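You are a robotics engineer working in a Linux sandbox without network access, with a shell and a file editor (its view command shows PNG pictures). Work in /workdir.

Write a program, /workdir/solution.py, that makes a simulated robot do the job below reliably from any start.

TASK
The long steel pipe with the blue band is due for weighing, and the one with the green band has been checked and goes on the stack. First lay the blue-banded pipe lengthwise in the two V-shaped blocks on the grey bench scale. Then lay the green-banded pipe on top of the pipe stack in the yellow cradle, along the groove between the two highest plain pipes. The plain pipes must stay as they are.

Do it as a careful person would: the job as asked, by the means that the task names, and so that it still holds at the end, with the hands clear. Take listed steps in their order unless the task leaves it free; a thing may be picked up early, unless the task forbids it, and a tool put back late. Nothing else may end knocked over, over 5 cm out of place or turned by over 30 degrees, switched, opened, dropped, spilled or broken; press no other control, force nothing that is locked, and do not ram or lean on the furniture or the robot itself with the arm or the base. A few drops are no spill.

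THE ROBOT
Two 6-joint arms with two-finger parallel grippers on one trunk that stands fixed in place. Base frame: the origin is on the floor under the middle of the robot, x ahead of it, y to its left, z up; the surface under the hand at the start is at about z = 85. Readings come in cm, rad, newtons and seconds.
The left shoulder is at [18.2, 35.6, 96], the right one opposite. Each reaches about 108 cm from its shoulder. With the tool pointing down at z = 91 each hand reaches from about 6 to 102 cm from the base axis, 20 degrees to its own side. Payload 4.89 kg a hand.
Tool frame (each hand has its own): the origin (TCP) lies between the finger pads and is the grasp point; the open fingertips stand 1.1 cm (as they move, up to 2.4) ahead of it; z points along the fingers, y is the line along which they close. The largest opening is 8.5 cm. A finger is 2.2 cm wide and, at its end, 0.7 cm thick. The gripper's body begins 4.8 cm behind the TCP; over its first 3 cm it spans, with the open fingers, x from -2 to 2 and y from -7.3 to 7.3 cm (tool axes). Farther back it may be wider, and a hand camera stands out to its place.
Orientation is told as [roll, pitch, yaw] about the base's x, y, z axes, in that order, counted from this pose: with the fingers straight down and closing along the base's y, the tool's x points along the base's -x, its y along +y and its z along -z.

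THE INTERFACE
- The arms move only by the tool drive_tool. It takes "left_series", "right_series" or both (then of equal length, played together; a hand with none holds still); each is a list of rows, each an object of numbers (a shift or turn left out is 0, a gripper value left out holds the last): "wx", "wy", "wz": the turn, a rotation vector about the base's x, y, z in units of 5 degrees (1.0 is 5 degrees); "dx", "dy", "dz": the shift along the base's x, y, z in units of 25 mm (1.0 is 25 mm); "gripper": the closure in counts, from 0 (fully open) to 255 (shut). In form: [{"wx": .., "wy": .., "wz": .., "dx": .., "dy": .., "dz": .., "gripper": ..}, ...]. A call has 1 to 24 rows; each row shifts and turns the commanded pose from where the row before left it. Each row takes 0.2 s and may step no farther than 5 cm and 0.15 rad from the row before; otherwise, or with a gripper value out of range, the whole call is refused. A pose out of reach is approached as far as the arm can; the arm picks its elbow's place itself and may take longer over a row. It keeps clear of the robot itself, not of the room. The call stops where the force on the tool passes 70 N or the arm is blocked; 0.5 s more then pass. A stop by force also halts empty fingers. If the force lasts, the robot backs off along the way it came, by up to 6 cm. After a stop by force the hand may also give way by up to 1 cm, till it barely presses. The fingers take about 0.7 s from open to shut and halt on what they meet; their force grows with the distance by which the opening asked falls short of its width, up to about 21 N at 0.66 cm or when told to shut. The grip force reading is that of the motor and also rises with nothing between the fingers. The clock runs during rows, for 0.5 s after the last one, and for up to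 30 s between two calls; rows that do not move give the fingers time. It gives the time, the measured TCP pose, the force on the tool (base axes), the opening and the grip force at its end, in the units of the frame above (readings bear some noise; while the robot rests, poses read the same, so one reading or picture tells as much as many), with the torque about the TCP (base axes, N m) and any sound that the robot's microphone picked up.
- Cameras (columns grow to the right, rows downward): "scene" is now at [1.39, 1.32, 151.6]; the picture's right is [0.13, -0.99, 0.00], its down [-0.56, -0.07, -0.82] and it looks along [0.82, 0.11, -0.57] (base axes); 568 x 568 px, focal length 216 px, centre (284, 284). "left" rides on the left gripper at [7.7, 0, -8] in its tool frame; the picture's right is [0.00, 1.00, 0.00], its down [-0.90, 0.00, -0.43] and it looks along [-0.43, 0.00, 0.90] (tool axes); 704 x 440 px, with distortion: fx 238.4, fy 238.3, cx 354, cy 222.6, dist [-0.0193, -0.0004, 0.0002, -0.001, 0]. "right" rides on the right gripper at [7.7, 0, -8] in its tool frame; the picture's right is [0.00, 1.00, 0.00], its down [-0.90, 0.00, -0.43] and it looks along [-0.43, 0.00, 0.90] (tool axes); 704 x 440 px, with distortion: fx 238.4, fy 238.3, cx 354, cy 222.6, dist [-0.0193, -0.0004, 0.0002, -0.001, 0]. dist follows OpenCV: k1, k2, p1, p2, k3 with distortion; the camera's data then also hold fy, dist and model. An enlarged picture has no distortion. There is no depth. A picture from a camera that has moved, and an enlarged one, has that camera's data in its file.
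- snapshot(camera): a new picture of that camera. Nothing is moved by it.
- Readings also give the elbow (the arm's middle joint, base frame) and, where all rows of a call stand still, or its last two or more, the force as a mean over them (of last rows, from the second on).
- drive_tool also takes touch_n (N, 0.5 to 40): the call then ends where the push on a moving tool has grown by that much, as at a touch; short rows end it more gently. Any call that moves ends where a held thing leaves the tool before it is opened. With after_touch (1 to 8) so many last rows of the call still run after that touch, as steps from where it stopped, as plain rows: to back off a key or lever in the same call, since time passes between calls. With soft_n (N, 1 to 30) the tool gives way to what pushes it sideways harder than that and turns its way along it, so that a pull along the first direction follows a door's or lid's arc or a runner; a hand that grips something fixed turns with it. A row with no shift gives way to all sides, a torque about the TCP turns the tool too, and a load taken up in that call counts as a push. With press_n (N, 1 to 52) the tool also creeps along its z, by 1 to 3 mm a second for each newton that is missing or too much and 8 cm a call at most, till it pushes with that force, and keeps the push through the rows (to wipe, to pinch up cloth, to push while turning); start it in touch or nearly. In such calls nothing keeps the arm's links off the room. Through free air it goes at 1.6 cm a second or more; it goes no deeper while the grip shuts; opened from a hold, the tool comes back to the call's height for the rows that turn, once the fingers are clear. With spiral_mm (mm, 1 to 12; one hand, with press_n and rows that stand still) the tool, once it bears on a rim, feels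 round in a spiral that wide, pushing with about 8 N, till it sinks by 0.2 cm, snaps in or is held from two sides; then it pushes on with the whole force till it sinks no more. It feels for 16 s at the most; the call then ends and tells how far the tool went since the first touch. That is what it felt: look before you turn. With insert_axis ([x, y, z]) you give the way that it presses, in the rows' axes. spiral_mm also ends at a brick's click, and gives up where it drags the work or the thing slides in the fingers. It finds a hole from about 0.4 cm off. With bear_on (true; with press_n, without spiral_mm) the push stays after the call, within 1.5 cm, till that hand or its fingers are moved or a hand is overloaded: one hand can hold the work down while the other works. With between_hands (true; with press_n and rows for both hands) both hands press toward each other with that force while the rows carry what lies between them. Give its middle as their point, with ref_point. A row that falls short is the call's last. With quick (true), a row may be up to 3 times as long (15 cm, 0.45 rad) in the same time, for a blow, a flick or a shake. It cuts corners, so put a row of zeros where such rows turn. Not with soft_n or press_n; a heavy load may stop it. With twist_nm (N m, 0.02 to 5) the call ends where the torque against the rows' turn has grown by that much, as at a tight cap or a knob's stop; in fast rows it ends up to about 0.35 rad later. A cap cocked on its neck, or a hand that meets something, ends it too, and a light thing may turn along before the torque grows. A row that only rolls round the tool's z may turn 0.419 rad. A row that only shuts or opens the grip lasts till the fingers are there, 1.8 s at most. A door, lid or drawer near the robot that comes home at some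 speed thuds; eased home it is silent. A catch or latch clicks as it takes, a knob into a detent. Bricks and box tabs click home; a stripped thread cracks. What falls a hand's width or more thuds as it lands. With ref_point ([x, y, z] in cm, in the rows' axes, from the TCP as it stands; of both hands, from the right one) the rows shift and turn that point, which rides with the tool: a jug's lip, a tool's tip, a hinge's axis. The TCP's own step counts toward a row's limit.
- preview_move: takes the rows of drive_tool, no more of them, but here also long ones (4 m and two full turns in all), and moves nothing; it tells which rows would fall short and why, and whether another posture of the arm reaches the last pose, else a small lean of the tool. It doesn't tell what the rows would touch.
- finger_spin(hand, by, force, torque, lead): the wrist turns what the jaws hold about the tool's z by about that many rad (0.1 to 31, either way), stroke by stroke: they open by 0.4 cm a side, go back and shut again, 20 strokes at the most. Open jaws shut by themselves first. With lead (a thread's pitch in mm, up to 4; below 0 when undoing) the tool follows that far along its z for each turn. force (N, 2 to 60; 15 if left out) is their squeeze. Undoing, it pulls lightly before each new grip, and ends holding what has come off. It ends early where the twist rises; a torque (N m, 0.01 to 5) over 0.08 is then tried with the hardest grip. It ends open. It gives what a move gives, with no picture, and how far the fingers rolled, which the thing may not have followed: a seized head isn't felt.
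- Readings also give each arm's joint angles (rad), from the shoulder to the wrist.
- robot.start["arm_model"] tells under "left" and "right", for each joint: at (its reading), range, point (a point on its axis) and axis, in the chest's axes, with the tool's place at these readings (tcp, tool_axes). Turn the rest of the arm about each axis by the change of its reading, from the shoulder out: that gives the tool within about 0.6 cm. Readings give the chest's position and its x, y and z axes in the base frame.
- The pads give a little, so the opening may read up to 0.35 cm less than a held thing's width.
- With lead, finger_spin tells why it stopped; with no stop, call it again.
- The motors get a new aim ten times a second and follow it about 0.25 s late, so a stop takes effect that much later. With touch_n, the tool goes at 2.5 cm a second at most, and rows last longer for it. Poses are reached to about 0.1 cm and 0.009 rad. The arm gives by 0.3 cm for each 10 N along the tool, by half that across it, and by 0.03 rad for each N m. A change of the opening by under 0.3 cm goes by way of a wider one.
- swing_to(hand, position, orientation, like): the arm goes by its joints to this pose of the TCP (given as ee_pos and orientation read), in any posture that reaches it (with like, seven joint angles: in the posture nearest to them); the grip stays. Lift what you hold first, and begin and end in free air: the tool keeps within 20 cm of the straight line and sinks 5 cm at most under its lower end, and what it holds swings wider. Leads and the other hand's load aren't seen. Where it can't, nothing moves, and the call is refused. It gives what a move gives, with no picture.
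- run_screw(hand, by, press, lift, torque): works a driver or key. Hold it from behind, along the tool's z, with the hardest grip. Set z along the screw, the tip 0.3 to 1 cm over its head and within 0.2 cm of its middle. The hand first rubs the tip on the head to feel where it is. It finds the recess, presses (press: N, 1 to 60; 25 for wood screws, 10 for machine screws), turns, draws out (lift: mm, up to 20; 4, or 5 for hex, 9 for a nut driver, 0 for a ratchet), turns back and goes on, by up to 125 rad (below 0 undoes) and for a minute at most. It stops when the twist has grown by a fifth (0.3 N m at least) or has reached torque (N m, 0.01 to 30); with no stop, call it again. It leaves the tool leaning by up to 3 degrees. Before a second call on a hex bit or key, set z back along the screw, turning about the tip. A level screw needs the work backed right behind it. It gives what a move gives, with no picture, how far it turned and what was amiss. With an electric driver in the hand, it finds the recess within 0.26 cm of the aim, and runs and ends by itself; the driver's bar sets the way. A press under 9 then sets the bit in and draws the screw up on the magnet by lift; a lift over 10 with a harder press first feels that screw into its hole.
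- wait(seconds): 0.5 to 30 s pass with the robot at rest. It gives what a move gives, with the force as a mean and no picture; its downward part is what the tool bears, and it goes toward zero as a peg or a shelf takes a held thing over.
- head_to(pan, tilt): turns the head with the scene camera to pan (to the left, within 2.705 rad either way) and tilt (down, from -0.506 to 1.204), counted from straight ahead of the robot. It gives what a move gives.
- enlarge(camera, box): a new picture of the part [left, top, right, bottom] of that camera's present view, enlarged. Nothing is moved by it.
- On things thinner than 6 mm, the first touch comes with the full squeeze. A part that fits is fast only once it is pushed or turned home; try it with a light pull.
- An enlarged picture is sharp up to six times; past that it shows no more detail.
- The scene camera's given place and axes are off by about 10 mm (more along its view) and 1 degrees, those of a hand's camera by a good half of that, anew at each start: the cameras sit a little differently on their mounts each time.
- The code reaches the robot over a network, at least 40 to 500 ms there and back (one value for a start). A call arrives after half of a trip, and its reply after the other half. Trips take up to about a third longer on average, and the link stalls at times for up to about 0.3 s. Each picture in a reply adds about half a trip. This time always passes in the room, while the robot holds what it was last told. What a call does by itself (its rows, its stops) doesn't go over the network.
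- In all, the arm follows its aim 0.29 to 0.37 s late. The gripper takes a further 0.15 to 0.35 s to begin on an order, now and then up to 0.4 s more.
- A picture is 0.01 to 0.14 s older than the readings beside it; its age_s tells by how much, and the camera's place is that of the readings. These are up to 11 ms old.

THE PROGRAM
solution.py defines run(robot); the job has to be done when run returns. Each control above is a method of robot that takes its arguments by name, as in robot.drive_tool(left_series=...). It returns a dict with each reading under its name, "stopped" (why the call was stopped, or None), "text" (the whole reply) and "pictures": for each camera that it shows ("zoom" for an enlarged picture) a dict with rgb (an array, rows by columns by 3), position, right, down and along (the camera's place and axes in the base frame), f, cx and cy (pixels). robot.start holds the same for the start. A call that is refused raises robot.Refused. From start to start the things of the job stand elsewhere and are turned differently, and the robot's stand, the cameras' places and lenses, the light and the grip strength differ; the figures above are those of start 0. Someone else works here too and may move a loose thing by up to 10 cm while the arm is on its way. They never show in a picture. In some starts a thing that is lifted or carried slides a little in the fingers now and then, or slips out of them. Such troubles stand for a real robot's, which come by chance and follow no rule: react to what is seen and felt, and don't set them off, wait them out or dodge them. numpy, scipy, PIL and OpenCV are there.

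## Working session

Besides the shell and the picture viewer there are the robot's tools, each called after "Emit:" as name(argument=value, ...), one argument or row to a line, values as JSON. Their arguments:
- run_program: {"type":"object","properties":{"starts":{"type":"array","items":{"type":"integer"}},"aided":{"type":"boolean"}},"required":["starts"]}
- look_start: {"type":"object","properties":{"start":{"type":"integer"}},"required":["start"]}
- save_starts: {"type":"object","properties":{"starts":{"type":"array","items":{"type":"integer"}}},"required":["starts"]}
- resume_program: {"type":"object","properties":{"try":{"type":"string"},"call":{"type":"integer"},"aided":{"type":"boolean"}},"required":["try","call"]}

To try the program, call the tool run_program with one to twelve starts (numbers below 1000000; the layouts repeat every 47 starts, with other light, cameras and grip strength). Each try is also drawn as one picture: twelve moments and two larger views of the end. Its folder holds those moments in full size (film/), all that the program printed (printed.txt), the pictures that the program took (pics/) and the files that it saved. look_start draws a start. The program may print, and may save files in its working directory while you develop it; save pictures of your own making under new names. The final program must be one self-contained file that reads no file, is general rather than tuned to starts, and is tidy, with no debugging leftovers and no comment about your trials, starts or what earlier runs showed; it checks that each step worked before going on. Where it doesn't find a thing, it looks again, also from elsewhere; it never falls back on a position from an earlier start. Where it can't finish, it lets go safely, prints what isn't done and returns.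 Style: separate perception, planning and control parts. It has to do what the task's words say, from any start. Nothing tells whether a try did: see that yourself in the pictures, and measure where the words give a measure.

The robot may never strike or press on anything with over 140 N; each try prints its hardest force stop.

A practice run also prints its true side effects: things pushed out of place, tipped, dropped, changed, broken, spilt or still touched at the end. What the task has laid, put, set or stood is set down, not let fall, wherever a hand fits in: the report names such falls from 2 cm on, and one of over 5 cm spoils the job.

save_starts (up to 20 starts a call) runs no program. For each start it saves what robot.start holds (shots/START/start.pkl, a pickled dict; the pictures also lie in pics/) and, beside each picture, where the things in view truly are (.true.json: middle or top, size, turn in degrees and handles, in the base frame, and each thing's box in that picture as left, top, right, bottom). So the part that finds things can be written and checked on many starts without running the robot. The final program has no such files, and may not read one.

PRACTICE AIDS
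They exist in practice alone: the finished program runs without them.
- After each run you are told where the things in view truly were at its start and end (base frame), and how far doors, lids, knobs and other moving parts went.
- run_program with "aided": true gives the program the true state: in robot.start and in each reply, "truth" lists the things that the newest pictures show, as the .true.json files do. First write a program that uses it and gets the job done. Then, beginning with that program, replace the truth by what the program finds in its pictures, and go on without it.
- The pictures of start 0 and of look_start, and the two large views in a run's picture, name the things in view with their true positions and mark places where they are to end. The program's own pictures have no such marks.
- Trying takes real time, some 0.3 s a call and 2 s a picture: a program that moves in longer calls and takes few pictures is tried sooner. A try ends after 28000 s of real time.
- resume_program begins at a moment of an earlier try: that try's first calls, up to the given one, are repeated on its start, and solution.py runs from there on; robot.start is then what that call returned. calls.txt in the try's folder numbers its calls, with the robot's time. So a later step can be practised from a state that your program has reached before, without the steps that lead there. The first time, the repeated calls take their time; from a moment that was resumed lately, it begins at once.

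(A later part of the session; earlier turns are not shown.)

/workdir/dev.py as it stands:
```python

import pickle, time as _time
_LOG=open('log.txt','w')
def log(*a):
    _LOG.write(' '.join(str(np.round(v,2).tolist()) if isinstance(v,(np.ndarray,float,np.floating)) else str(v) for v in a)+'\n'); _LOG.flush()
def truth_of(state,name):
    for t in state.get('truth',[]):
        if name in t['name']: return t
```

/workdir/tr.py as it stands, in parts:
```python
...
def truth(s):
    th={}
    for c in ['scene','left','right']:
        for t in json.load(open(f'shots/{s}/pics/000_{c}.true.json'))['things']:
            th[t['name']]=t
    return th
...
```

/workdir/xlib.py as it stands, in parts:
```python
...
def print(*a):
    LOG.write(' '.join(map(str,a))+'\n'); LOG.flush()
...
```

View /workdir/pics/a.png

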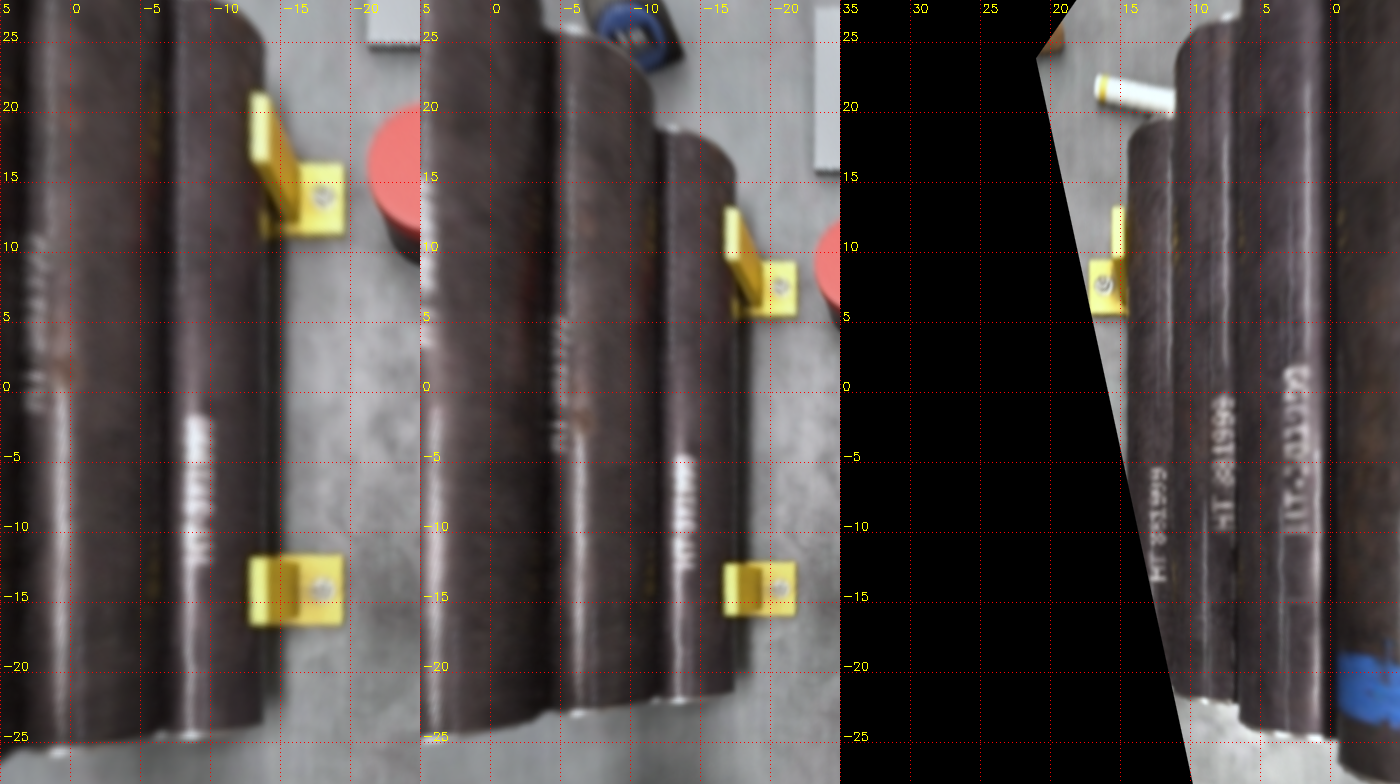

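```bash
cd /workdir; ls; cat mk.sh; cat src/a_head.py src/b_view.py
```

```text
data
dev.py
e1.py
e2.py
geo.py
kin.py
last.sh
lib.py
mk.sh
mont.py
pics
runs
shots
solution.py
src
start0
t1.py
t2.py
t3.py
tr.py
xlib.py
#!/bin/bash
cat src/[a-z]_*.py dev.py $1 > solution.py
"""Lays the blue-banded pipe in the scale's V-blocks, then the green-banded one on the stack.

A pipe is too heavy for a plain pinch. Each hand therefore shuts its jaws on it from above and
turns them about the tool axis until they jam, as a pipe wrench does; the two hands turn opposite
ways, so that their torques cancel. On its way each pipe is set down on the bench once to change
the grip, and where only one arm reaches, that arm slides it along its rest.

Lengths are in cm, angles in rad, forces in N and torques in N m, all in the base frame.
"""
from dataclasses import dataclass, replace

import cv2
import numpy as np
from scipy.optimize import least_squares
from scipy.spatial.transform import Rotation

HANDS = ("left", "right")
AHEAD, LEFT, UP = np.eye(3)
TOOL_DOWN = np.diag([-1.0, 1.0, -1.0])
DEG = np.pi / 180

CAMERA_PLACE = np.array([7.7, 0.0, -8.0])
CLEAR_SIGHT = 14 * DEG

BENCH_Z = 85.0
PIPE_RADIUS, PIPE_HALF, PIPE_WEIGHT = 3.8, 21.75, 47.0


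class Trouble(Exception):
    """A step did not work; the job looks again and starts it anew."""


# ======================================================================================
# Geometry
# ======================================================================================

def dot(a, b):
    return np.sum(a * b, axis=-1)


def norm(a):
    return np.sqrt(dot(a, a))


def unit(a):
    return a / norm(a)[..., None]


def vector(*parts):
    return np.stack(np.broadcast_arrays(*parts), axis=-1).astype(float)


def scaled(amount, direction):
    return np.asarray(amount)[..., None] * direction


def apply(rotation, point):
    return dot(rotation, np.asarray(point)[..., None, :])


def turn(axis, angle):
    """Rotation matrices about the coordinate axis 0, 1 or 2."""
    angle = np.asarray(angle, float)
    i, j = (axis + 1) % 3, (axis + 2) % 3
    matrix = np.zeros(angle.shape + (3, 3))
    matrix[..., axis, axis] = 1
    matrix[..., i, i] = matrix[..., j, j] = np.cos(angle)
    matrix[..., j, i] = np.sin(angle)
    matrix[..., i, j] = -np.sin(angle)
    return matrix


def rotation_vector(matrix):
    return Rotation.from_matrix(matrix).as_rotvec()


def wrap(angle):
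    return (angle + np.pi) % (2 * np.pi) - np.pi


def heading(yaw, rise=0.0):
    return vector(np.cos(yaw) * np.cos(rise), np.sin(yaw) * np.cos(rise), np.sin(rise))


def minimise(cost, low, high, size=120, rounds=100, seed=0):
    """Differential evolution on a cost that takes one candidate a row."""
    rng = np.random.default_rng(seed)
    low, high = np.array(low, float), np.array(high, float)
    pool = rng.uniform(low, high, (6 * size, len(low)))
    costs = cost(pool)
    keep = np.argsort(costs)[:size]
    pool, costs = pool[keep], costs[keep]
    for _ in range(rounds):
        good = pool[np.argsort(costs)[rng.integers(size // 5, size=size)]]
        spread = pool[rng.permutation(size)] - pool[rng.permutation(size)]
        trial = pool + rng.uniform(0.4, 0.9, (size, 1)) * (good - pool + spread)
        trial = np.clip(np.where(rng.random(pool.shape) < 0.85, trial, pool), low, high)
        trial_costs = cost(trial)
        better = trial_costs < costs
        pool[better], costs[better] = trial[better], trial_costs[better]
    return pool[np.argmin(costs)], costs.min()


# ======================================================================================
# Perception
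# ======================================================================================

class View:
    """One picture, freed of distortion and colour cast, with the place it was taken from."""

    def __init__(self, picture, arm_spheres=()):
        self.given = np.array(picture["position"]), np.c_[picture["right"], picture["down"], picture["along"]]
        self.origin, self.axes = self.given
        self.focal = np.array([picture["f"], picture.get("fy", picture["f"])])
        self.middle = np.array([picture["cx"], picture["cy"]])
        rgb = np.ascontiguousarray(picture["rgb"], np.uint8)
        self.clear = np.ones(rgb.shape[:2], np.uint8)
        if "dist" in picture:
            matrix = np.r_[np.c_[np.diag(self.focal), self.middle], [UP]]
            rgb = cv2.undistort(rgb, matrix, np.array(picture["dist"], float))
            row, column = np.indices(self.clear.shape)
            self.clear[row > self.middle[1] + 34 + 0.7 * np.maximum(np.abs(column - self.middle[0]) - 135, 0)] = 0
        for spheres in arm_spheres:
            self._hide(spheres)
        self.grey = cv2.cvtColor(rgb, cv2.COLOR_RGB2GRAY)
        self.colour = self._balanced(rgb.astype(np.float32))

    def _hide(self, spheres):
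        for pixel, depth, radius in zip(*self.project(spheres), Arm.RADII):
            if depth > radius and np.abs(pixel).max() < 3000:
                cv2.circle(self.clear, pixel.astype(int).tolist(), int(1.15 * self.focal[0] * radius / depth), 0, -1)

    def _balanced(self, rgb):
        """Scales the channels so that the prevailing grey, the bench, is 1."""
        pixels = rgb[::3, ::3][self.clear[::3, ::3] > 0]
        pixels = pixels[(pixels.min(-1) > np.percentile(pixels.min(-1), 50)) & (pixels.max(-1) < 250)]
        tint = unit(np.median(pixels, axis=0))
        for limit in (0.12, 0.06):
            spread = norm(unit(pixels) - tint)
            grey = np.median(pixels[spread <= max(limit, np.percentile(spread, 20))], axis=0)
            tint = unit(grey)
        return rgb / grey.astype(np.float32)

    def correct(self, mount):
        """Applies the camera's shift and turn on its mount, both in its own axes."""
        origin, axes = self.given
        self.origin, self.axes = origin + axes @ mount[:3], axes @ Rotation.from_rotvec(mount[3:]).as_matrix()
        return self

    def project(self, points):
        local = (points - self.origin) @ self.axes
        return local[..., :2] / np.maximum(local[..., 2:], 1.0) * self.focal + self.middle, local[..., 2]

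    def rays(self, pixels):
        flat = (np.asarray(pixels, float) - self.middle) / self.focal
        return unit(vector(flat[..., 0], flat[..., 1], 1) @ self.axes.T)

    def sample(self, layers, points):
        """The layers' values where these points show; nothing where they are hidden or out of view."""
        pixels, depth = self.project(points)
        pixels = np.where(depth[..., None] > 1, pixels, -9).astype(np.float32).reshape(-1, points.shape[-2], 2)
        return cv2.remap(layers, pixels, None, cv2.INTER_LINEAR).reshape(points.shape[:-1] + layers.shape[2:])


def shared_spots(first, second):
    """Pixels of the same spots in two views, tracked in their projections onto the bench."""
    pitch = 0.2
    corner = (first.origin + second.origin) / 2 * [1, 1, 0] + [-45, -45, BENCH_Z]
    grid = corner + pitch * vector(*np.indices((450, 450))[::-1], 0)
    maps, usable = [], (grid[..., 0] > 28) & (grid[..., 0] < 112)
    for view in (first, second):
        grey = np.log(view.sample(view.grey.astype(np.float32), grid) + 20)
        detail = cv2.GaussianBlur(grey, (0, 0), 1.0) - cv2.GaussianBlur(grey, (0, 0), 6.0)
        detail /= np.sqrt(cv2.GaussianBlur(detail ** 2, (0, 0), 8.0)) + 0.02
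        maps.append(np.clip(128 + 50 * detail, 0, 255).astype(np.uint8))
        usable &= (view.sample(view.clear, grid) > 0) & (unit(grid - view.origin)[..., 2] < -0.55)
    spots = cv2.goodFeaturesToTrack(maps[0], 400, 0.02, 8, blockSize=9,
                                    mask=cv2.erode(usable.astype(np.uint8), np.ones((21, 21))))
    if spots is None:
        return np.zeros((0, 2)), np.zeros((0, 2))
    there, _, _ = cv2.calcOpticalFlowPyrLK(maps[0], maps[1], spots, None, winSize=(21, 21), maxLevel=2)
    back, _, _ = cv2.calcOpticalFlowPyrLK(maps[1], maps[0], there, None, winSize=(21, 21), maxLevel=2)
    alike = [np.corrcoef(*(cv2.getRectSubPix(m, (21, 21), p[0].tolist()).ravel() + np.linspace(0, 0.1, 441)
                           for m, p in zip(maps, pair)))[0, 1] for pair in zip(spots, there)]
    good = (norm(back - spots)[:, 0] < 0.5) & (np.array(alike) > 0.7)
    return tuple(view.project(corner + pitch * vector(*found[good, 0].T, 0))[0]
                 for view, found in ((first, spots), (second, there)))


def find_mount(views):
    """How a hand camera really sits on its mount: the correction that makes its views agree.

    Two sight lines of a spot have to meet, and those of most spots meet on the bench.
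    """
    def misses(mount):
        for view in views:
            view.correct(mount)
        parts = []
        for first, second, (first_pixels, second_pixels) in pairs:
            a, b = (view.origin + scaled((BENCH_Z - view.origin[2]) / ray[:, 2], ray)
                    for view, ray in ((first, first.rays(first_pixels)), (second, second.rays(second_pixels))))
            parallax = unit((a - first.origin) / (a - first.origin)[:, 2:] - (a - second.origin) / (a - second.origin)[:, 2:])
            parts.append(vector(np.cross(parallax, a - b)[:, 2], dot(parallax, a - b)))
        return np.concatenate(parts).ravel()

    mount, usual = np.zeros(6), np.array([0.6] * 3 + [0.6 * DEG] * 3)
    for scales in ((0.5, 0.15), (0.1, 0.05)):
        pairs = [(first, second, shared_spots(first.correct(mount), second.correct(mount)))
                 for i, first in enumerate(views) for second in views[:i]]
        for scale in scales:
            mount = least_squares(lambda guess: np.r_[misses(guess), 0.03 * guess / usual], mount,
                                  loss="cauchy", f_scale=scale, x_scale=usual).x
    return mount, np.count_nonzero(norm(misses(mount).reshape(-1, 2)) < 0.1)
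```

```bash
cd /workdir; cat src/c_arm.py src/d_route.py src/f_body.py
```

```text
# ======================================================================================
# Planning: the arms and the room they have
# ======================================================================================

class Arm:
    """Closed-form kinematics of one arm, elbow up, and the spheres that wrap it."""

    UPPER, FORE, SHOULDER_OFFSET, WRIST_OFFSET, WRIST, TOOL = 42.5, 39.2, 13.8, 13.4, 10.0, 24.2
    LINK_RADII = [8.0, 7.0, 6.0, 6.0, 7.0, 6.0, 4.8, 4.8, 4.8, 5.5, 5.5, 6.0, 6.0]
    GRIPPER = np.array([[0, 0, -18.5, 4.5], [0, 0, -13.5, 4.2], [0, 0, -9.0, 3.9], [7.9, 0, -8.6, 2.6],
                        [0, 5.3, -7.0, 2.2], [0, -5.3, -7.0, 2.2], [0, 5.5, -4.3, 2.0], [0, -5.5, -4.3, 2.0],
                        [0, 4.8, -1.7, 1.3], [0, -4.8, -1.7, 1.3], [0, 4.5, 0.3, 1.1], [0, -4.5, 0.3, 1.1]])
    RADII = np.r_[LINK_RADII, GRIPPER[:, 3]]
    INNER, OUTER, COARSE = slice(0, 5), slice(11, 19), slice(1, 21)

    def __init__(self, hand, start):
        model = start["arm_model"][hand]
        self.mirror = np.array([1.0, 1.0 if hand == "right" else -1.0, 1.0])
        self.base = (np.array(model["point"][0]) + start["chest position"]) * self.mirror
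        self.low, self.high = np.delete(model["range"], 2, axis=0).T

    def solve(self, point, axes):
        """Joint angles for tool poses, and how far (about cm) these lie inside the arm's reach."""
        axes = axes * np.outer(self.mirror, self.mirror)
        x, z = axes[..., 0], axes[..., 2]
        wrist = point * self.mirror - self.TOOL * z - self.base
        radius = np.hypot(wrist[..., 0], wrist[..., 1])
        q1 = np.arctan2(wrist[..., 1], wrist[..., 0]) - np.arcsin(np.minimum(self.WRIST_OFFSET / radius, 1))
        out, side = heading(q1), heading(q1 + np.pi / 2)
        q5 = np.arccos(np.clip(dot(z, side), -1, 1))
        droop = np.arctan2(-dot(z, out), -z[..., 2])
        link = heading(q1, -droop)
        far, high = dot(wrist - self.WRIST * link, out), (wrist - self.WRIST * link)[..., 2]
        span = np.hypot(far, high)
        bend = np.clip((span ** 2 - self.UPPER ** 2 - self.FORE ** 2) / (2 * self.UPPER * self.FORE), -1, 1)
        q3 = np.arccos(bend)
        q2 = np.arctan2(far, high) - np.arctan2(self.FORE * np.sin(q3), self.UPPER + self.FORE * bend)
        q4 = (q2 + q3 - droop - self.low[3]) % (2 * np.pi) + self.low[3]
        q6 = np.arctan2(-dot(x, np.cross(z, link)), -dot(x, link))
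        joints = vector(q1, q2, q3, q4, q5, q6)
        to_stops = np.minimum(joints - self.low, self.high - joints)
        to_stops[..., 2] = self.high[2] - q3
        slack = vector(self.UPPER + self.FORE - span, 15 * to_stops.min(-1),
                       radius - self.WRIST_OFFSET - 4, 15 * (np.sin(q5) - 0.3))
        return joints, slack.min(-1)

    def place(self, joints):
        """Tool point, tool axes and sphere centres at these joint angles."""
        q1, q2, q3, q4, q5, q6 = np.moveaxis(joints, -1, 0)
        side = heading(q1 + np.pi / 2)
        elbow = self.base + self.UPPER * heading(q1, np.pi / 2 - q2)
        first = elbow + self.FORE * heading(q1, np.pi / 2 - q2 - q3)
        link = heading(q1, q4 - q2 - q3)
        second = first + self.WRIST_OFFSET * side
        third = second + self.WRIST * link
        z = scaled(np.sin(q5), heading(q1, q4 - q2 - q3 - np.pi / 2)) + scaled(np.cos(q5), side)
        x = -scaled(np.cos(q6), link) - scaled(np.sin(q6), np.cross(z, link))
        axes = np.stack([x, np.cross(z, x), z], axis=-1) * np.outer(self.mirror, self.mirror)
        point = (third + self.TOOL * z) * self.mirror
        links = [self.base + 0 * side]
        links += [self.base + self.SHOULDER_OFFSET * side + t * (elbow - self.base) for t in (0, 0.33, 0.67, 1)]
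        links += [elbow + t * (first - elbow) for t in (0, 0.25, 0.5, 0.75, 1)]
        links += [(first + second) / 2, second, third]
        gripper = point[..., None, :] + self.GRIPPER[:, :3] @ np.swapaxes(axes, -1, -2)
        return point, axes, np.concatenate([np.stack(links, axis=-2) * self.mirror, gripper], axis=-2)


def gap_between(spheres, others, part=Arm.COARSE, other_part=Arm.COARSE):
    """The least gap between some spheres of one arm and some of another, or of the same one."""
    a, b = spheres[..., part, :], others[..., other_part, :]
    squares = dot(a, a)[..., None] + dot(b, b)[..., None, :] - 2 * a @ np.swapaxes(b, -1, -2)
    gaps = np.sqrt(np.maximum(squares, 0)) - Arm.RADII[part, None] - Arm.RADII[other_part]
    return gaps.min(axis=(-1, -2))


class Room:
    """What the arms and a carried pipe keep clear of: the bench, boxes and pipes."""

    FAR = 8.0

    def __init__(self, boxes=(), pipes=()):
        self.boxes = [(np.zeros(3), 0.0, (-15, 6, -8, 8, 80, 165))] + list(boxes)
        self.pipes = list(pipes)

    def plus(self, *pipes):
        return Room(self.boxes[1:], self.pipes + [pipe for pipe in pipes if pipe is not None])

    def gaps(self, centres, radii):
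        """The gap of each sphere to the nearest thing, up to FAR."""
        shape = centres.shape[:-1]
        radii = np.broadcast_to(radii, shape).ravel()
        x, y, z = centres.reshape(-1, 3).T
        lowest = z - radii
        gaps = np.minimum(lowest - BENCH_Z, self.FAR)
        for origin, yaw, (x0, x1, y0, y1, z0, z1) in self.boxes:
            middle = origin + turn(2, yaw) @ [(x0 + x1) / 2, (y0 + y1) / 2, (z0 + z1) / 2]
            near = np.flatnonzero(lowest < origin[2] + z1 + self.FAR)
            dx, dy = x[near] - middle[0], y[near] - middle[1]
            a = np.abs(dx * np.cos(yaw) + dy * np.sin(yaw)) - (x1 - x0) / 2
            b = np.abs(dy * np.cos(yaw) - dx * np.sin(yaw)) - (y1 - y0) / 2
            c = np.abs(z[near] - middle[2]) - (z1 - z0) / 2
            outside = np.sqrt(np.maximum(a, 0) ** 2 + np.maximum(b, 0) ** 2 + np.maximum(c, 0) ** 2)
            inside = np.minimum(np.maximum(np.maximum(a, b), c), 0)
            gaps[near] = np.minimum(gaps[near], outside + inside - radii[near])
        for pipe in self.pipes:
            near = np.flatnonzero(lowest < pipe.centre[2] + 2 * PIPE_RADIUS + self.FAR)
            offset = centres.reshape(-1, 3)[near] - pipe.centre
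            along = offset @ pipe.axis
            a = np.abs(along) - PIPE_HALF
            b = np.sqrt(np.maximum(dot(offset, offset) - along ** 2, 0)) - PIPE_RADIUS
            distance = np.hypot(np.maximum(a, 0), np.maximum(b, 0)) + np.minimum(np.maximum(a, b), 0)
            gaps[near] = np.minimum(gaps[near], distance - radii[near])
        return gaps.reshape(shape)

    def arm_gap(self, spheres):
        """The least gap of an arm to the room and to itself."""
        to_room = self.gaps(spheres[..., 2:, :], Arm.RADII[2:]).min(-1)
        return np.minimum(to_room, gap_between(spheres, spheres, Arm.INNER, Arm.OUTER))


def shortfall(value, wanted):
    return np.maximum(wanted - value, 0)


def polyline(corners, count):
    """Count samples on each leg of a path whose corners lie along the last axis but one."""
    steps = (np.arange(1, count + 1) / count)[:, None]
    legs = [corners[..., i, None, :] * (1 - steps) + corners[..., i + 1, None, :] * steps
            for i in range(corners.shape[-2] - 1)]
    return np.concatenate([corners[..., :1, :]] + legs, axis=-2)


def plan_route(arms, room, now, goal):
    """Corners of a free path in joint space, for both arms; those without a goal stay."""
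    movers = list(goal)
    ends = {hand: (now[hand], goal.get(hand, now[hand])) for hand in HANDS}
    span = np.array([0.7, 0.9, 0.8, 0.8, 0.4, 0.8] * len(movers))

    def corners(detours):
        paths = {}
        for hand, (first, last) in ends.items():
            bulge = detours[:, 6 * movers.index(hand):][:, :6] if hand in goal else 0 * detours[:, :6]
            low, high = arms[hand].low + [0, 0, 0.3, 0, 3.4, 0], arms[hand].high - [0, 0, 0.1, 0, 0.3, 0]
            vias = [np.clip(first + t * (last - first) + bulge, np.minimum(low, first), high) for t in (0.2, 0.8)]
            paths[hand] = np.stack(np.broadcast_arrays(first, *vias, last), axis=-2)
        return paths

    def crowding(detours):
        spheres = {hand: arms[hand].place(polyline(path, 8))[2] for hand, path in corners(detours).items()}
        checks = [(gap_between(*spheres.values()), 2.0)] + [(room.arm_gap(spheres[hand]), 3.0) for hand in movers]
        return sum(shortfall(gaps, np.minimum(margin, gaps[:, [0, -1]].min(-1) - 0.2)[:, None]).max(-1)
                   for gaps, margin in checks)

    detour = np.zeros(len(span))
    if crowding(detour[None])[0] > 0:
        detour, _ = minimise(lambda rows: 5 * crowding(rows) + norm(rows), -span, span, size=40, rounds=20)
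        if crowding(detour[None])[0] > 0.5:
            return None
    return {hand: path[0] for hand, path in corners(detour[None]).items() if hand in goal}


def plan_look(arm, room, joints, other, target, direction, distance, yaws=None):
    """Joint angles at which the hand camera sees the target from about that way and distance.

    With yaws, the picture's upward side faces about one of them.
    """
    def poses(rows):
        sway_x, sway_y, yaw, stretch = rows.T
        sight = unit(direction + vector(sway_x, sway_y, 0))
        side = unit(np.cross(heading(yaw), sight))
        axes = np.stack([np.cross(side, sight), side, sight], axis=-1) @ turn(1, CLEAR_SIGHT)
        camera = target - scaled(distance * stretch, sight)
        return camera, sight, arm.solve(camera - axes @ CAMERA_PLACE, axes)

    def cost(rows):
        camera, sight, (angles, slack) = poses(rows)
        spheres = arm.place(angles)[2]
        offset = other - camera[:, None]
        depth = np.clip(dot(offset, sight[:, None]), 0, distance)
        in_sight = shortfall(norm(offset - depth[..., None] * sight[:, None]) - Arm.RADII, 0.45 * depth).max(-1)
        faults = shortfall(slack, 2) + shortfall(room.arm_gap(spheres), 4) + shortfall(gap_between(spheres, other), 3)
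        askew = 0 if yaws is None else np.abs(wrap(rows[:, 2, None] - np.array(yaws))).min(-1)
        return (20 * faults + 0.2 * in_sight + 12 * dot(rows[:, :2], rows[:, :2]) + 8 * (rows[:, 3] - 1) ** 2
                + askew ** 2 + 0.1 * np.abs(angles - joints).max(-1))

    best, least = minimise(cost, [-1.2, -1.2, -np.pi, 0.8], [1.2, 1.2, np.pi, 1.9], size=50, rounds=30)
    return poses(best[None])[2][0][0] if least < 25 else None


# ======================================================================================
# Control
# ======================================================================================

class Body:
    """The robot's readings and its plain moves."""

    def __init__(self, robot):
        self.robot, self.state = robot, robot.start
        self.arms = {hand: Arm(hand, robot.start) for hand in HANDS}

    def read(self, hand, name):
        return np.array(self.state[f"{hand}_{name}"], float)

    def pose(self, hand):
        return self.read(hand, "ee_pos"), Rotation.from_euler("xyz", self.read(hand, "orientation")).as_matrix() @ TOOL_DOWN

    def joints(self, hand):
        return np.delete(self.read(hand, "joint angles"), 2)

    def spheres(self, hand):
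        return self.arms[hand].place(self.joints(hand))[2]

    def send(self, steps, gripper=None, **options):
        """Plays, for each hand, rows of shift and turn; tells whether all of them ran in full."""
        for first in range(0, len(next(iter(steps.values()))), 24):
            series = {}
            for hand, rows in steps.items():
                units = rows[first:first + 24] / ([2.5] * 3 + [5 * DEG] * 3)
                series[f"{hand}_series"] = [dict(zip(("dx", "dy", "dz", "wx", "wy", "wz"), row)) for row in units.tolist()]
                if gripper is not None:
                    series[f"{hand}_series"][0]["gripper"] = gripper
            self.state = self.robot.drive_tool(**series, **options)
            if self.state["stopped"] or "out of reach" in self.state["text"]:
                return False
        return True

    def nudge(self, shifts=None, turns=None, count=2, rest=0, **options):
        """Shifts and turns hands in a few equal rows, then rests for some more."""
        shifts, turns, none = shifts or {}, turns or {}, np.zeros(3)
        share = np.r_[np.full(count, 1 / count), np.zeros(rest)][:, None]
        return self.send({hand: share * np.r_[shifts.get(hand, none), turns.get(hand, none)]
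                          for hand in {**shifts, **turns}}, **options)

    def follow(self, poses_at, speed, spin, rest=0, **options):
        """Runs along poses_at(progress), from 0 to 1, with a soft start and end, at cm and rad a row."""
        def rows(progress):
            return {hand: np.c_[np.diff(points, axis=0), rotation_vector(axes[1:] @ np.swapaxes(axes[:-1], 1, 2))]
                    for hand, (points, axes) in poses_at(progress).items()}

        fine = np.linspace(0, 1, 201)
        effort = np.max([np.maximum(norm(r[:, :3]) / speed, norm(r[:, 3:]) / spin) for r in rows(fine).values()], axis=0)
        spent = np.r_[0, np.cumsum(effort + 1e-9)]
        count = int(np.ceil(spent[-1])) + 2
        pace = np.r_[np.minimum(np.minimum(np.arange(1, count + 1), np.arange(count, 0, -1)), 3), np.zeros(rest)]
        return self.send(rows(np.interp(np.r_[0, np.cumsum(pace)] / pace.sum() * spent[-1], spent, fine)), **options)

    def go_straight(self, goals, speed=3.0, **options):
        """Takes hands along straight lines to (point, axes)."""
        starts = {hand: self.pose(hand) for hand in goals}

        def poses_at(progress):
            poses = {}
            for hand, (point, axes) in starts.items():
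                turns = Rotation.from_rotvec(scaled(progress, rotation_vector(goals[hand][1] @ axes.T)))
                poses[hand] = point + scaled(progress, goals[hand][0] - point), turns.as_matrix() @ axes
            return poses

        return self.follow(poses_at, speed, 0.1, **options)

    def travel(self, room, goal):
        """Takes arms round what is in the room to the given joint angles."""
        route = plan_route(self.arms, room, {hand: self.joints(hand) for hand in HANDS}, goal)
        if route is None:
            raise Trouble("there is no free way for the arms")

        def poses_at(progress):
            return {hand: self.arms[hand].place(vector(*(np.interp(progress, np.linspace(0, 1, 4), column)
                                                         for column in corners.T)))[:2]
                    for hand, corners in route.items()}

        if not self.follow(poses_at, 4.2, 0.125, rest=2):
            raise Trouble("an arm was stopped on its way")
```

```bash
cd /workdir; cat dev.py e2.py lib.py tr.py last.sh mont.py; ls data data/0 runs
```

```text
import pickle, time as _time
_LOG=open('log.txt','w')
def log(*a):
    _LOG.write(' '.join(str(np.round(v,2).tolist()) if isinstance(v,(np.ndarray,float,np.floating)) else str(v) for v in a)+'\n'); _LOG.flush()
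def truth_of(state,name):
    for t in state.get('truth',[]):
        if name in t['name']: return t
def run(robot):
    body=Body(robot); room=Room([(np.zeros(3),0.,(45,130,-90,90,80,116))]); data=[]
    def snap(hand,tag):
        pic=robot.snapshot(camera=hand)['pictures'][hand]; data.append((tag,hand,[body.spheres(h) for h in HANDS],pic))
    def aim(hand,target,direction,dist,yaws,other=None):
        o=[h for h in HANDS if h!=hand][0]
        return plan_look(body.arms[hand],room,body.joints(hand),body.spheres(o) if other is None else body.arms[o].place(other)[2],np.array(target,float),unit(np.array(direction,float)),dist,yaws)
    for k,(d,yaw) in enumerate((((0.75,0,-1),0),((0.1,0.55,-1),1.4),((-0.1,0,-1),0),((0.1,-0.55,-1),-1.4))):
        m=np.array([1,-1,1]); qr=aim('right',(72,-38,88),d,48,[yaw]); ql=aim('left',(66,36,97),d*m,43,[-yaw],qr)
        body.travel(room,{'left':ql,'right':qr}); log(k,body.state['time'],body.pose('left')[0],body.pose('right')[0],body.joints('right')-qr)
        for h in HANDS: snap(h,'survey')
    park={h:np.array([-0.9,-0.3,1.5,1.2,1.571,-0.9]) for h in HANDS}
    T={}
    for s in (robot.start,body.state):
        for t in s['truth']: T[t['name']]=t
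    body.travel(room,{'left':park['left']})
    g=np.array(T['green-marked steel pipe']['centre']); b=np.array(T['blue-marked steel pipe']['centre']); sc=np.array(T['scale cradle']['top'])
    room=Room([(np.zeros(3),0.,(45,130,-90,90,80,102)),(b*[1,1,0],0.,(-24,24,-20,20,80,115)),(np.zeros(3),0.,(96,130,-90,90,80,114))])
    for tag,c,ds in(('scale',sc,((0.3,0.3,-1),(0.3,-0.3,-1))),('green',g,((0.15,-0.4,-1),(0.15,0.4,-1)))):
        for d in ds:
            body.travel(room,{'right':aim('right',c,d,30,[np.pi/2,-np.pi/2])}); snap('right',tag); log(tag,body.pose('right')[0])
    snap('scene','end')
    for d in data:
        ok,buf=cv2.imencode('.png',d[3]['rgb']); d[3]['rgb']=buf
    pickle.dump((data,T),open('data.pkl','wb')); log('end',body.state['time'])
import glob,pickle,time
exec(''.join(open(f).read() for f in sorted(glob.glob('/workdir/src/[a-z]_*.py'))))
def load(d,ALLV=True):
    data,T=pickle.load(open(d+'/data.pkl','rb'))
    V=[]
    for tag,hand,pose,pic in data:
        pic['rgb']=cv2.imdecode(pic['rgb'],1); v=View(pic,[p[:13] if h==hand else p for h,p in zip(HANDS,pose)] if isinstance(pose,list) else ()); v.tag=tag; v.hand=hand; v.pic=pic; V.append(v)
    M={}
    for h in HANDS:
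        M[h],n=find_mount([v for v in V if v.hand==h and (ALLV or v.tag=='survey')]); M[h+'n']=n
        for v in V:
            if v.hand==h: v.correct(M[h])
    return V,T,M
def ortho(v,x0,x1,y0,y1,z,s=10):
    X,Y=np.meshgrid(np.arange(x1,x0,-1/s),np.arange(y1,y0,-1/s),indexing='ij')
    return np.clip(v.sample(v.colour,vector(X,Y,z))*150,0,255).astype(np.uint8)
def save(im,name='a'): cv2.imwrite(f'/workdir/pics/{name}.png',im[...,::-1])
def gridded(v,x0,x1,y0,y1,z,s=10,ox=0,oy=0,step=5):
    im=ortho(v,x0+ox,x1+ox,y0+oy,y1+oy,z,s).copy()
    for x in range(int(np.ceil(x0/step))*step,int(x1)+1,step):
        r=int(round((x1-x)*s)); im[r:r+1,::4]=(255,0,0); cv2.putText(im,str(x),(2,r-2),0,0.4,(255,255,0),1)
    for y in range(int(np.ceil(y0/step))*step,int(y1)+1,step):
        c=int(round((y1-y)*s)); im[::4,c:c+1]=(255,0,0); cv2.putText(im,str(y),(c+2,12),0,0.4,(255,255,0),1)
    return im
def wire(v,boxes,im=None,k=1):
    if im is None: im=cv2.resize(np.clip(v.colour*150,0,255).astype(np.uint8),None,fx=k,fy=k,interpolation=cv2.INTER_CUBIC)
    for o,yaw,(x0,x1,y0,y1,z0,z1) in boxes:
        P=np.array([[x,y,z] for x in(x0,x1) for y in(y0,y1) for z in(max(z0,85),z1)])@turn(2,yaw).T+o
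        px,d=v.project(P); px=(px+.5)*k-.5
        for i in range(8):
            for b in(1,2,4):
                if i&b==0 and d[i]>2 and d[i|b]>2 and np.abs(px[[i,i|b]]).max()<5000: cv2.line(im,px[i].round().astype(int).tolist(),px[i|b].round().astype(int).tolist(),(255,0,255) if i&1 else (255,255,0),1)
    return im

import os
def cached(n):
    f=f'/tmp/cache{n}.pkl'
    if not os.path.exists(f):
        V,T,M=load(f'/workdir/data/{n}',False)
        pickle.dump(([v.__dict__ for v in V],T,M),open(f,'wb'))
    D,T,M=pickle.load(open(f,'rb')); V=[]
    for d in D: v=View.__new__(View); v.__dict__=d; V.append(v)
    return V,T,M
SETS=sorted(int(n) for n in os.listdir('/workdir/data'))
def pic(v): return np.clip(v.colour*150*(0.6+0.4*v.clear[...,None]),0,255).astype(np.uint8)
import json,pickle,os
def truth(s):
    th={}
    for c in ['scene','left','right']:
        for t in json.load(open(f'shots/{s}/pics/000_{c}.true.json'))['things']:
            th[t['name']]=t
    return th
def start(s): return pickle.load(open(f'shots/{s}/start.pkl','rb'))
ALL=sorted(int(x) for x in os.listdir('shots'))
#!/bin/bash
ls -d runs/*/ | sort | tail -${1:-1}
import sys,glob
from PIL import Image
d=sys.argv[1]; H=int(sys.argv[2]); ims=[]
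for n in sys.argv[3:]:
    im=Image.open(glob.glob(f'{d}/{n}*.png')[0]).convert('RGB'); ims.append(im.resize((int(im.width*H/im.height),H),Image.LANCZOS))
rows=[[]];w=0
for im in ims:
    if w+im.width>1500: rows.append([]);w=0
    rows[-1].append(im);w+=im.width
W=Image.new('RGB',(max(sum(i.width for i in r) for r in rows),H*len(rows)))
for j,r in enumerate(rows):
    x=0
    for im in r: W.paste(im,(x,j*H)); x+=im.width
W.save('pics/a.png')
data:
0
10
14
16
19
31
4
40
46
8

data/0:
data.pkl

runs:
002_start1
005_start0
006_start0
007_start0
007_start2
007_start3
007_start5
007_start6
007_start7
008_start0
009_start3
010_start3
011_start32
012_start0
013_start0
013_start3
014_start32
014_start47
015_start0
015_start46
016_start10
016_start14
016_start16
016_start19
016_start31
016_start4
016_start40
016_start8
```

View /workdir/start0/pics/000_scene.png

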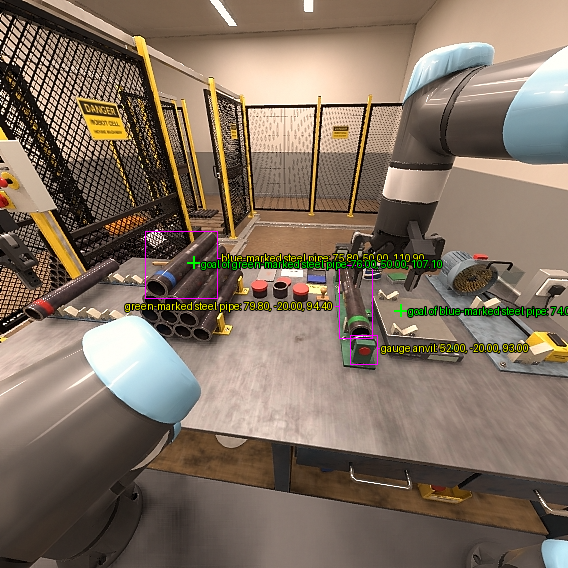

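```bash
cd /workdir; cat e1.py | head -120; python3 -c "
from tr import *
import json
for k,t in truth(0).items(): print(json.dumps(t))
"; ls runs/016_start10
```

```text
def brief(x,tag):
    l=x.last; t=[t for t in l['truth'] if x.watch in t['name']][0]
    print('%-8s t%5.1f'%(tag,l['time']),'rel %.2f %.2f'%(l['left_ee_pos'][2]-t['centre'][2],l['right_ee_pos'][2]-t['centre'][2]),'dx %.1f'%(l['left_ee_pos'][0]-t['centre'][0]),'roll',t['tilt'],'Fy,z',l['left_force'][1:],l['right_force'][1:],'Tz',l['left_wrist_torque'][2],l['right_wrist_torque'][2],'op',l['left_opening'],l['right_opening'])
def seat(x,g,tw):
    follow(x,{h:[(x.cmd[h][0]*[1,1,0]+[0,0,g[2]-0.7],x.cmd[h][1])] for h in x.cmd})
    grip2(x,255)
    for a,n in tw: twist(x,{'left':a,'right':-a},n)
    brief(x,'tw')
def unseat(x,tw):
    a=sum(a for a,n in tw); twist(x,{'left':-a,'right':a},5); grip2(x,0)
def run(robot):
    x=X(robot); x.watch='green'; say=x.say; x.say=lambda *a:None
    g=np.array(x.tr('green')['centre'])
    pl=g+[-14,0,-0.7]; pr=g+[8.5,0,-0.7]
    x.go('right',pr+[-3,0,12]); x.go('right',pr+[0,0,6]); x.go('right',pr,step=1)
    x.go('left',[50,5,115]); x.go('left',pl+[0,0,8]); x.go('left',pl,step=1)
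    tw=((20,8),(4,3),(-1,1)); seat(x,g,tw); print('grip',x.last['left_finger_force'])
    carry(x,g,[-1,0,8],0,10); brief(x,'lift'); x.wait('left',10); brief(x,'wait')
    g=g+[-1,0,8]
    for k in range(3): carry(x,g,[-7,9,0],0,20); g=g+[-7,9,0]; brief(x,'slow')
    carry(x,g,[0,0,-11],0,16); g=g+[0,0,-11]; brief(x,'down')
    for k in range(2):
        carry(x,g,[0,0,6],0,6); brief(x,'up'); carry(x,g,[0,0,-6],0,6); brief(x,'down')
    for k in range(2):
        carry(x,g,[0,12,0],0,10); brief(x,'left'); carry(x,g,[0,-12,0],0,10); brief(x,'right')
    for k in range(2):
        carry(x,g,[-8,0,0],0,8); brief(x,'back'); carry(x,g,[8,0,0],0,8); brief(x,'fwd')
    carry(x,g,[0,0,-3],0,8); unseat(x,tw)
    carry(x,g,[0,0,12],0,8)
{"name": "blue-marked steel pipe", "centre": [75.8, 50.0, 110.9], "size": [7.6, 43.5, 7.6], "yaw": -90.0, "tilt": 0, "foot_top_z": [107.1, 114.8], "box": [626, 278, 717, 432]}
{"name": "scale cradle", "top": [74.0, -37.2, 92.3], "size": [8.4, 46.0], "yaw": -90.0}
{"name": "green-marked steel pipe", "centre": [79.8, -20.0, 94.4], "size": [7.6, 43.5, 7.6], "yaw": -90.0, "tilt": 32, "foot_top_z": [89.2, 99.7], "box": [310, 250, 348, 392]}
{"name": "pipe stack top", "top": [76.0, 50.0, 107.1], "size": [8.0, 44.0], "yaw": -90.0}
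{"name": "gauge anvil", "centre": [52.0, -20.0, 93.0], "handles": [[50.1, -20.0, 94.4]], "moves": "slides", "axis": [1.0, 0.0, 0.0], "now": -0.0, "shut_open": [0.0, 6.2], "box": [306, 215, 348, 251]}
calls.txt
data.pkl
film
film.png
log.txt
pics
printed.txt
solution.py
```

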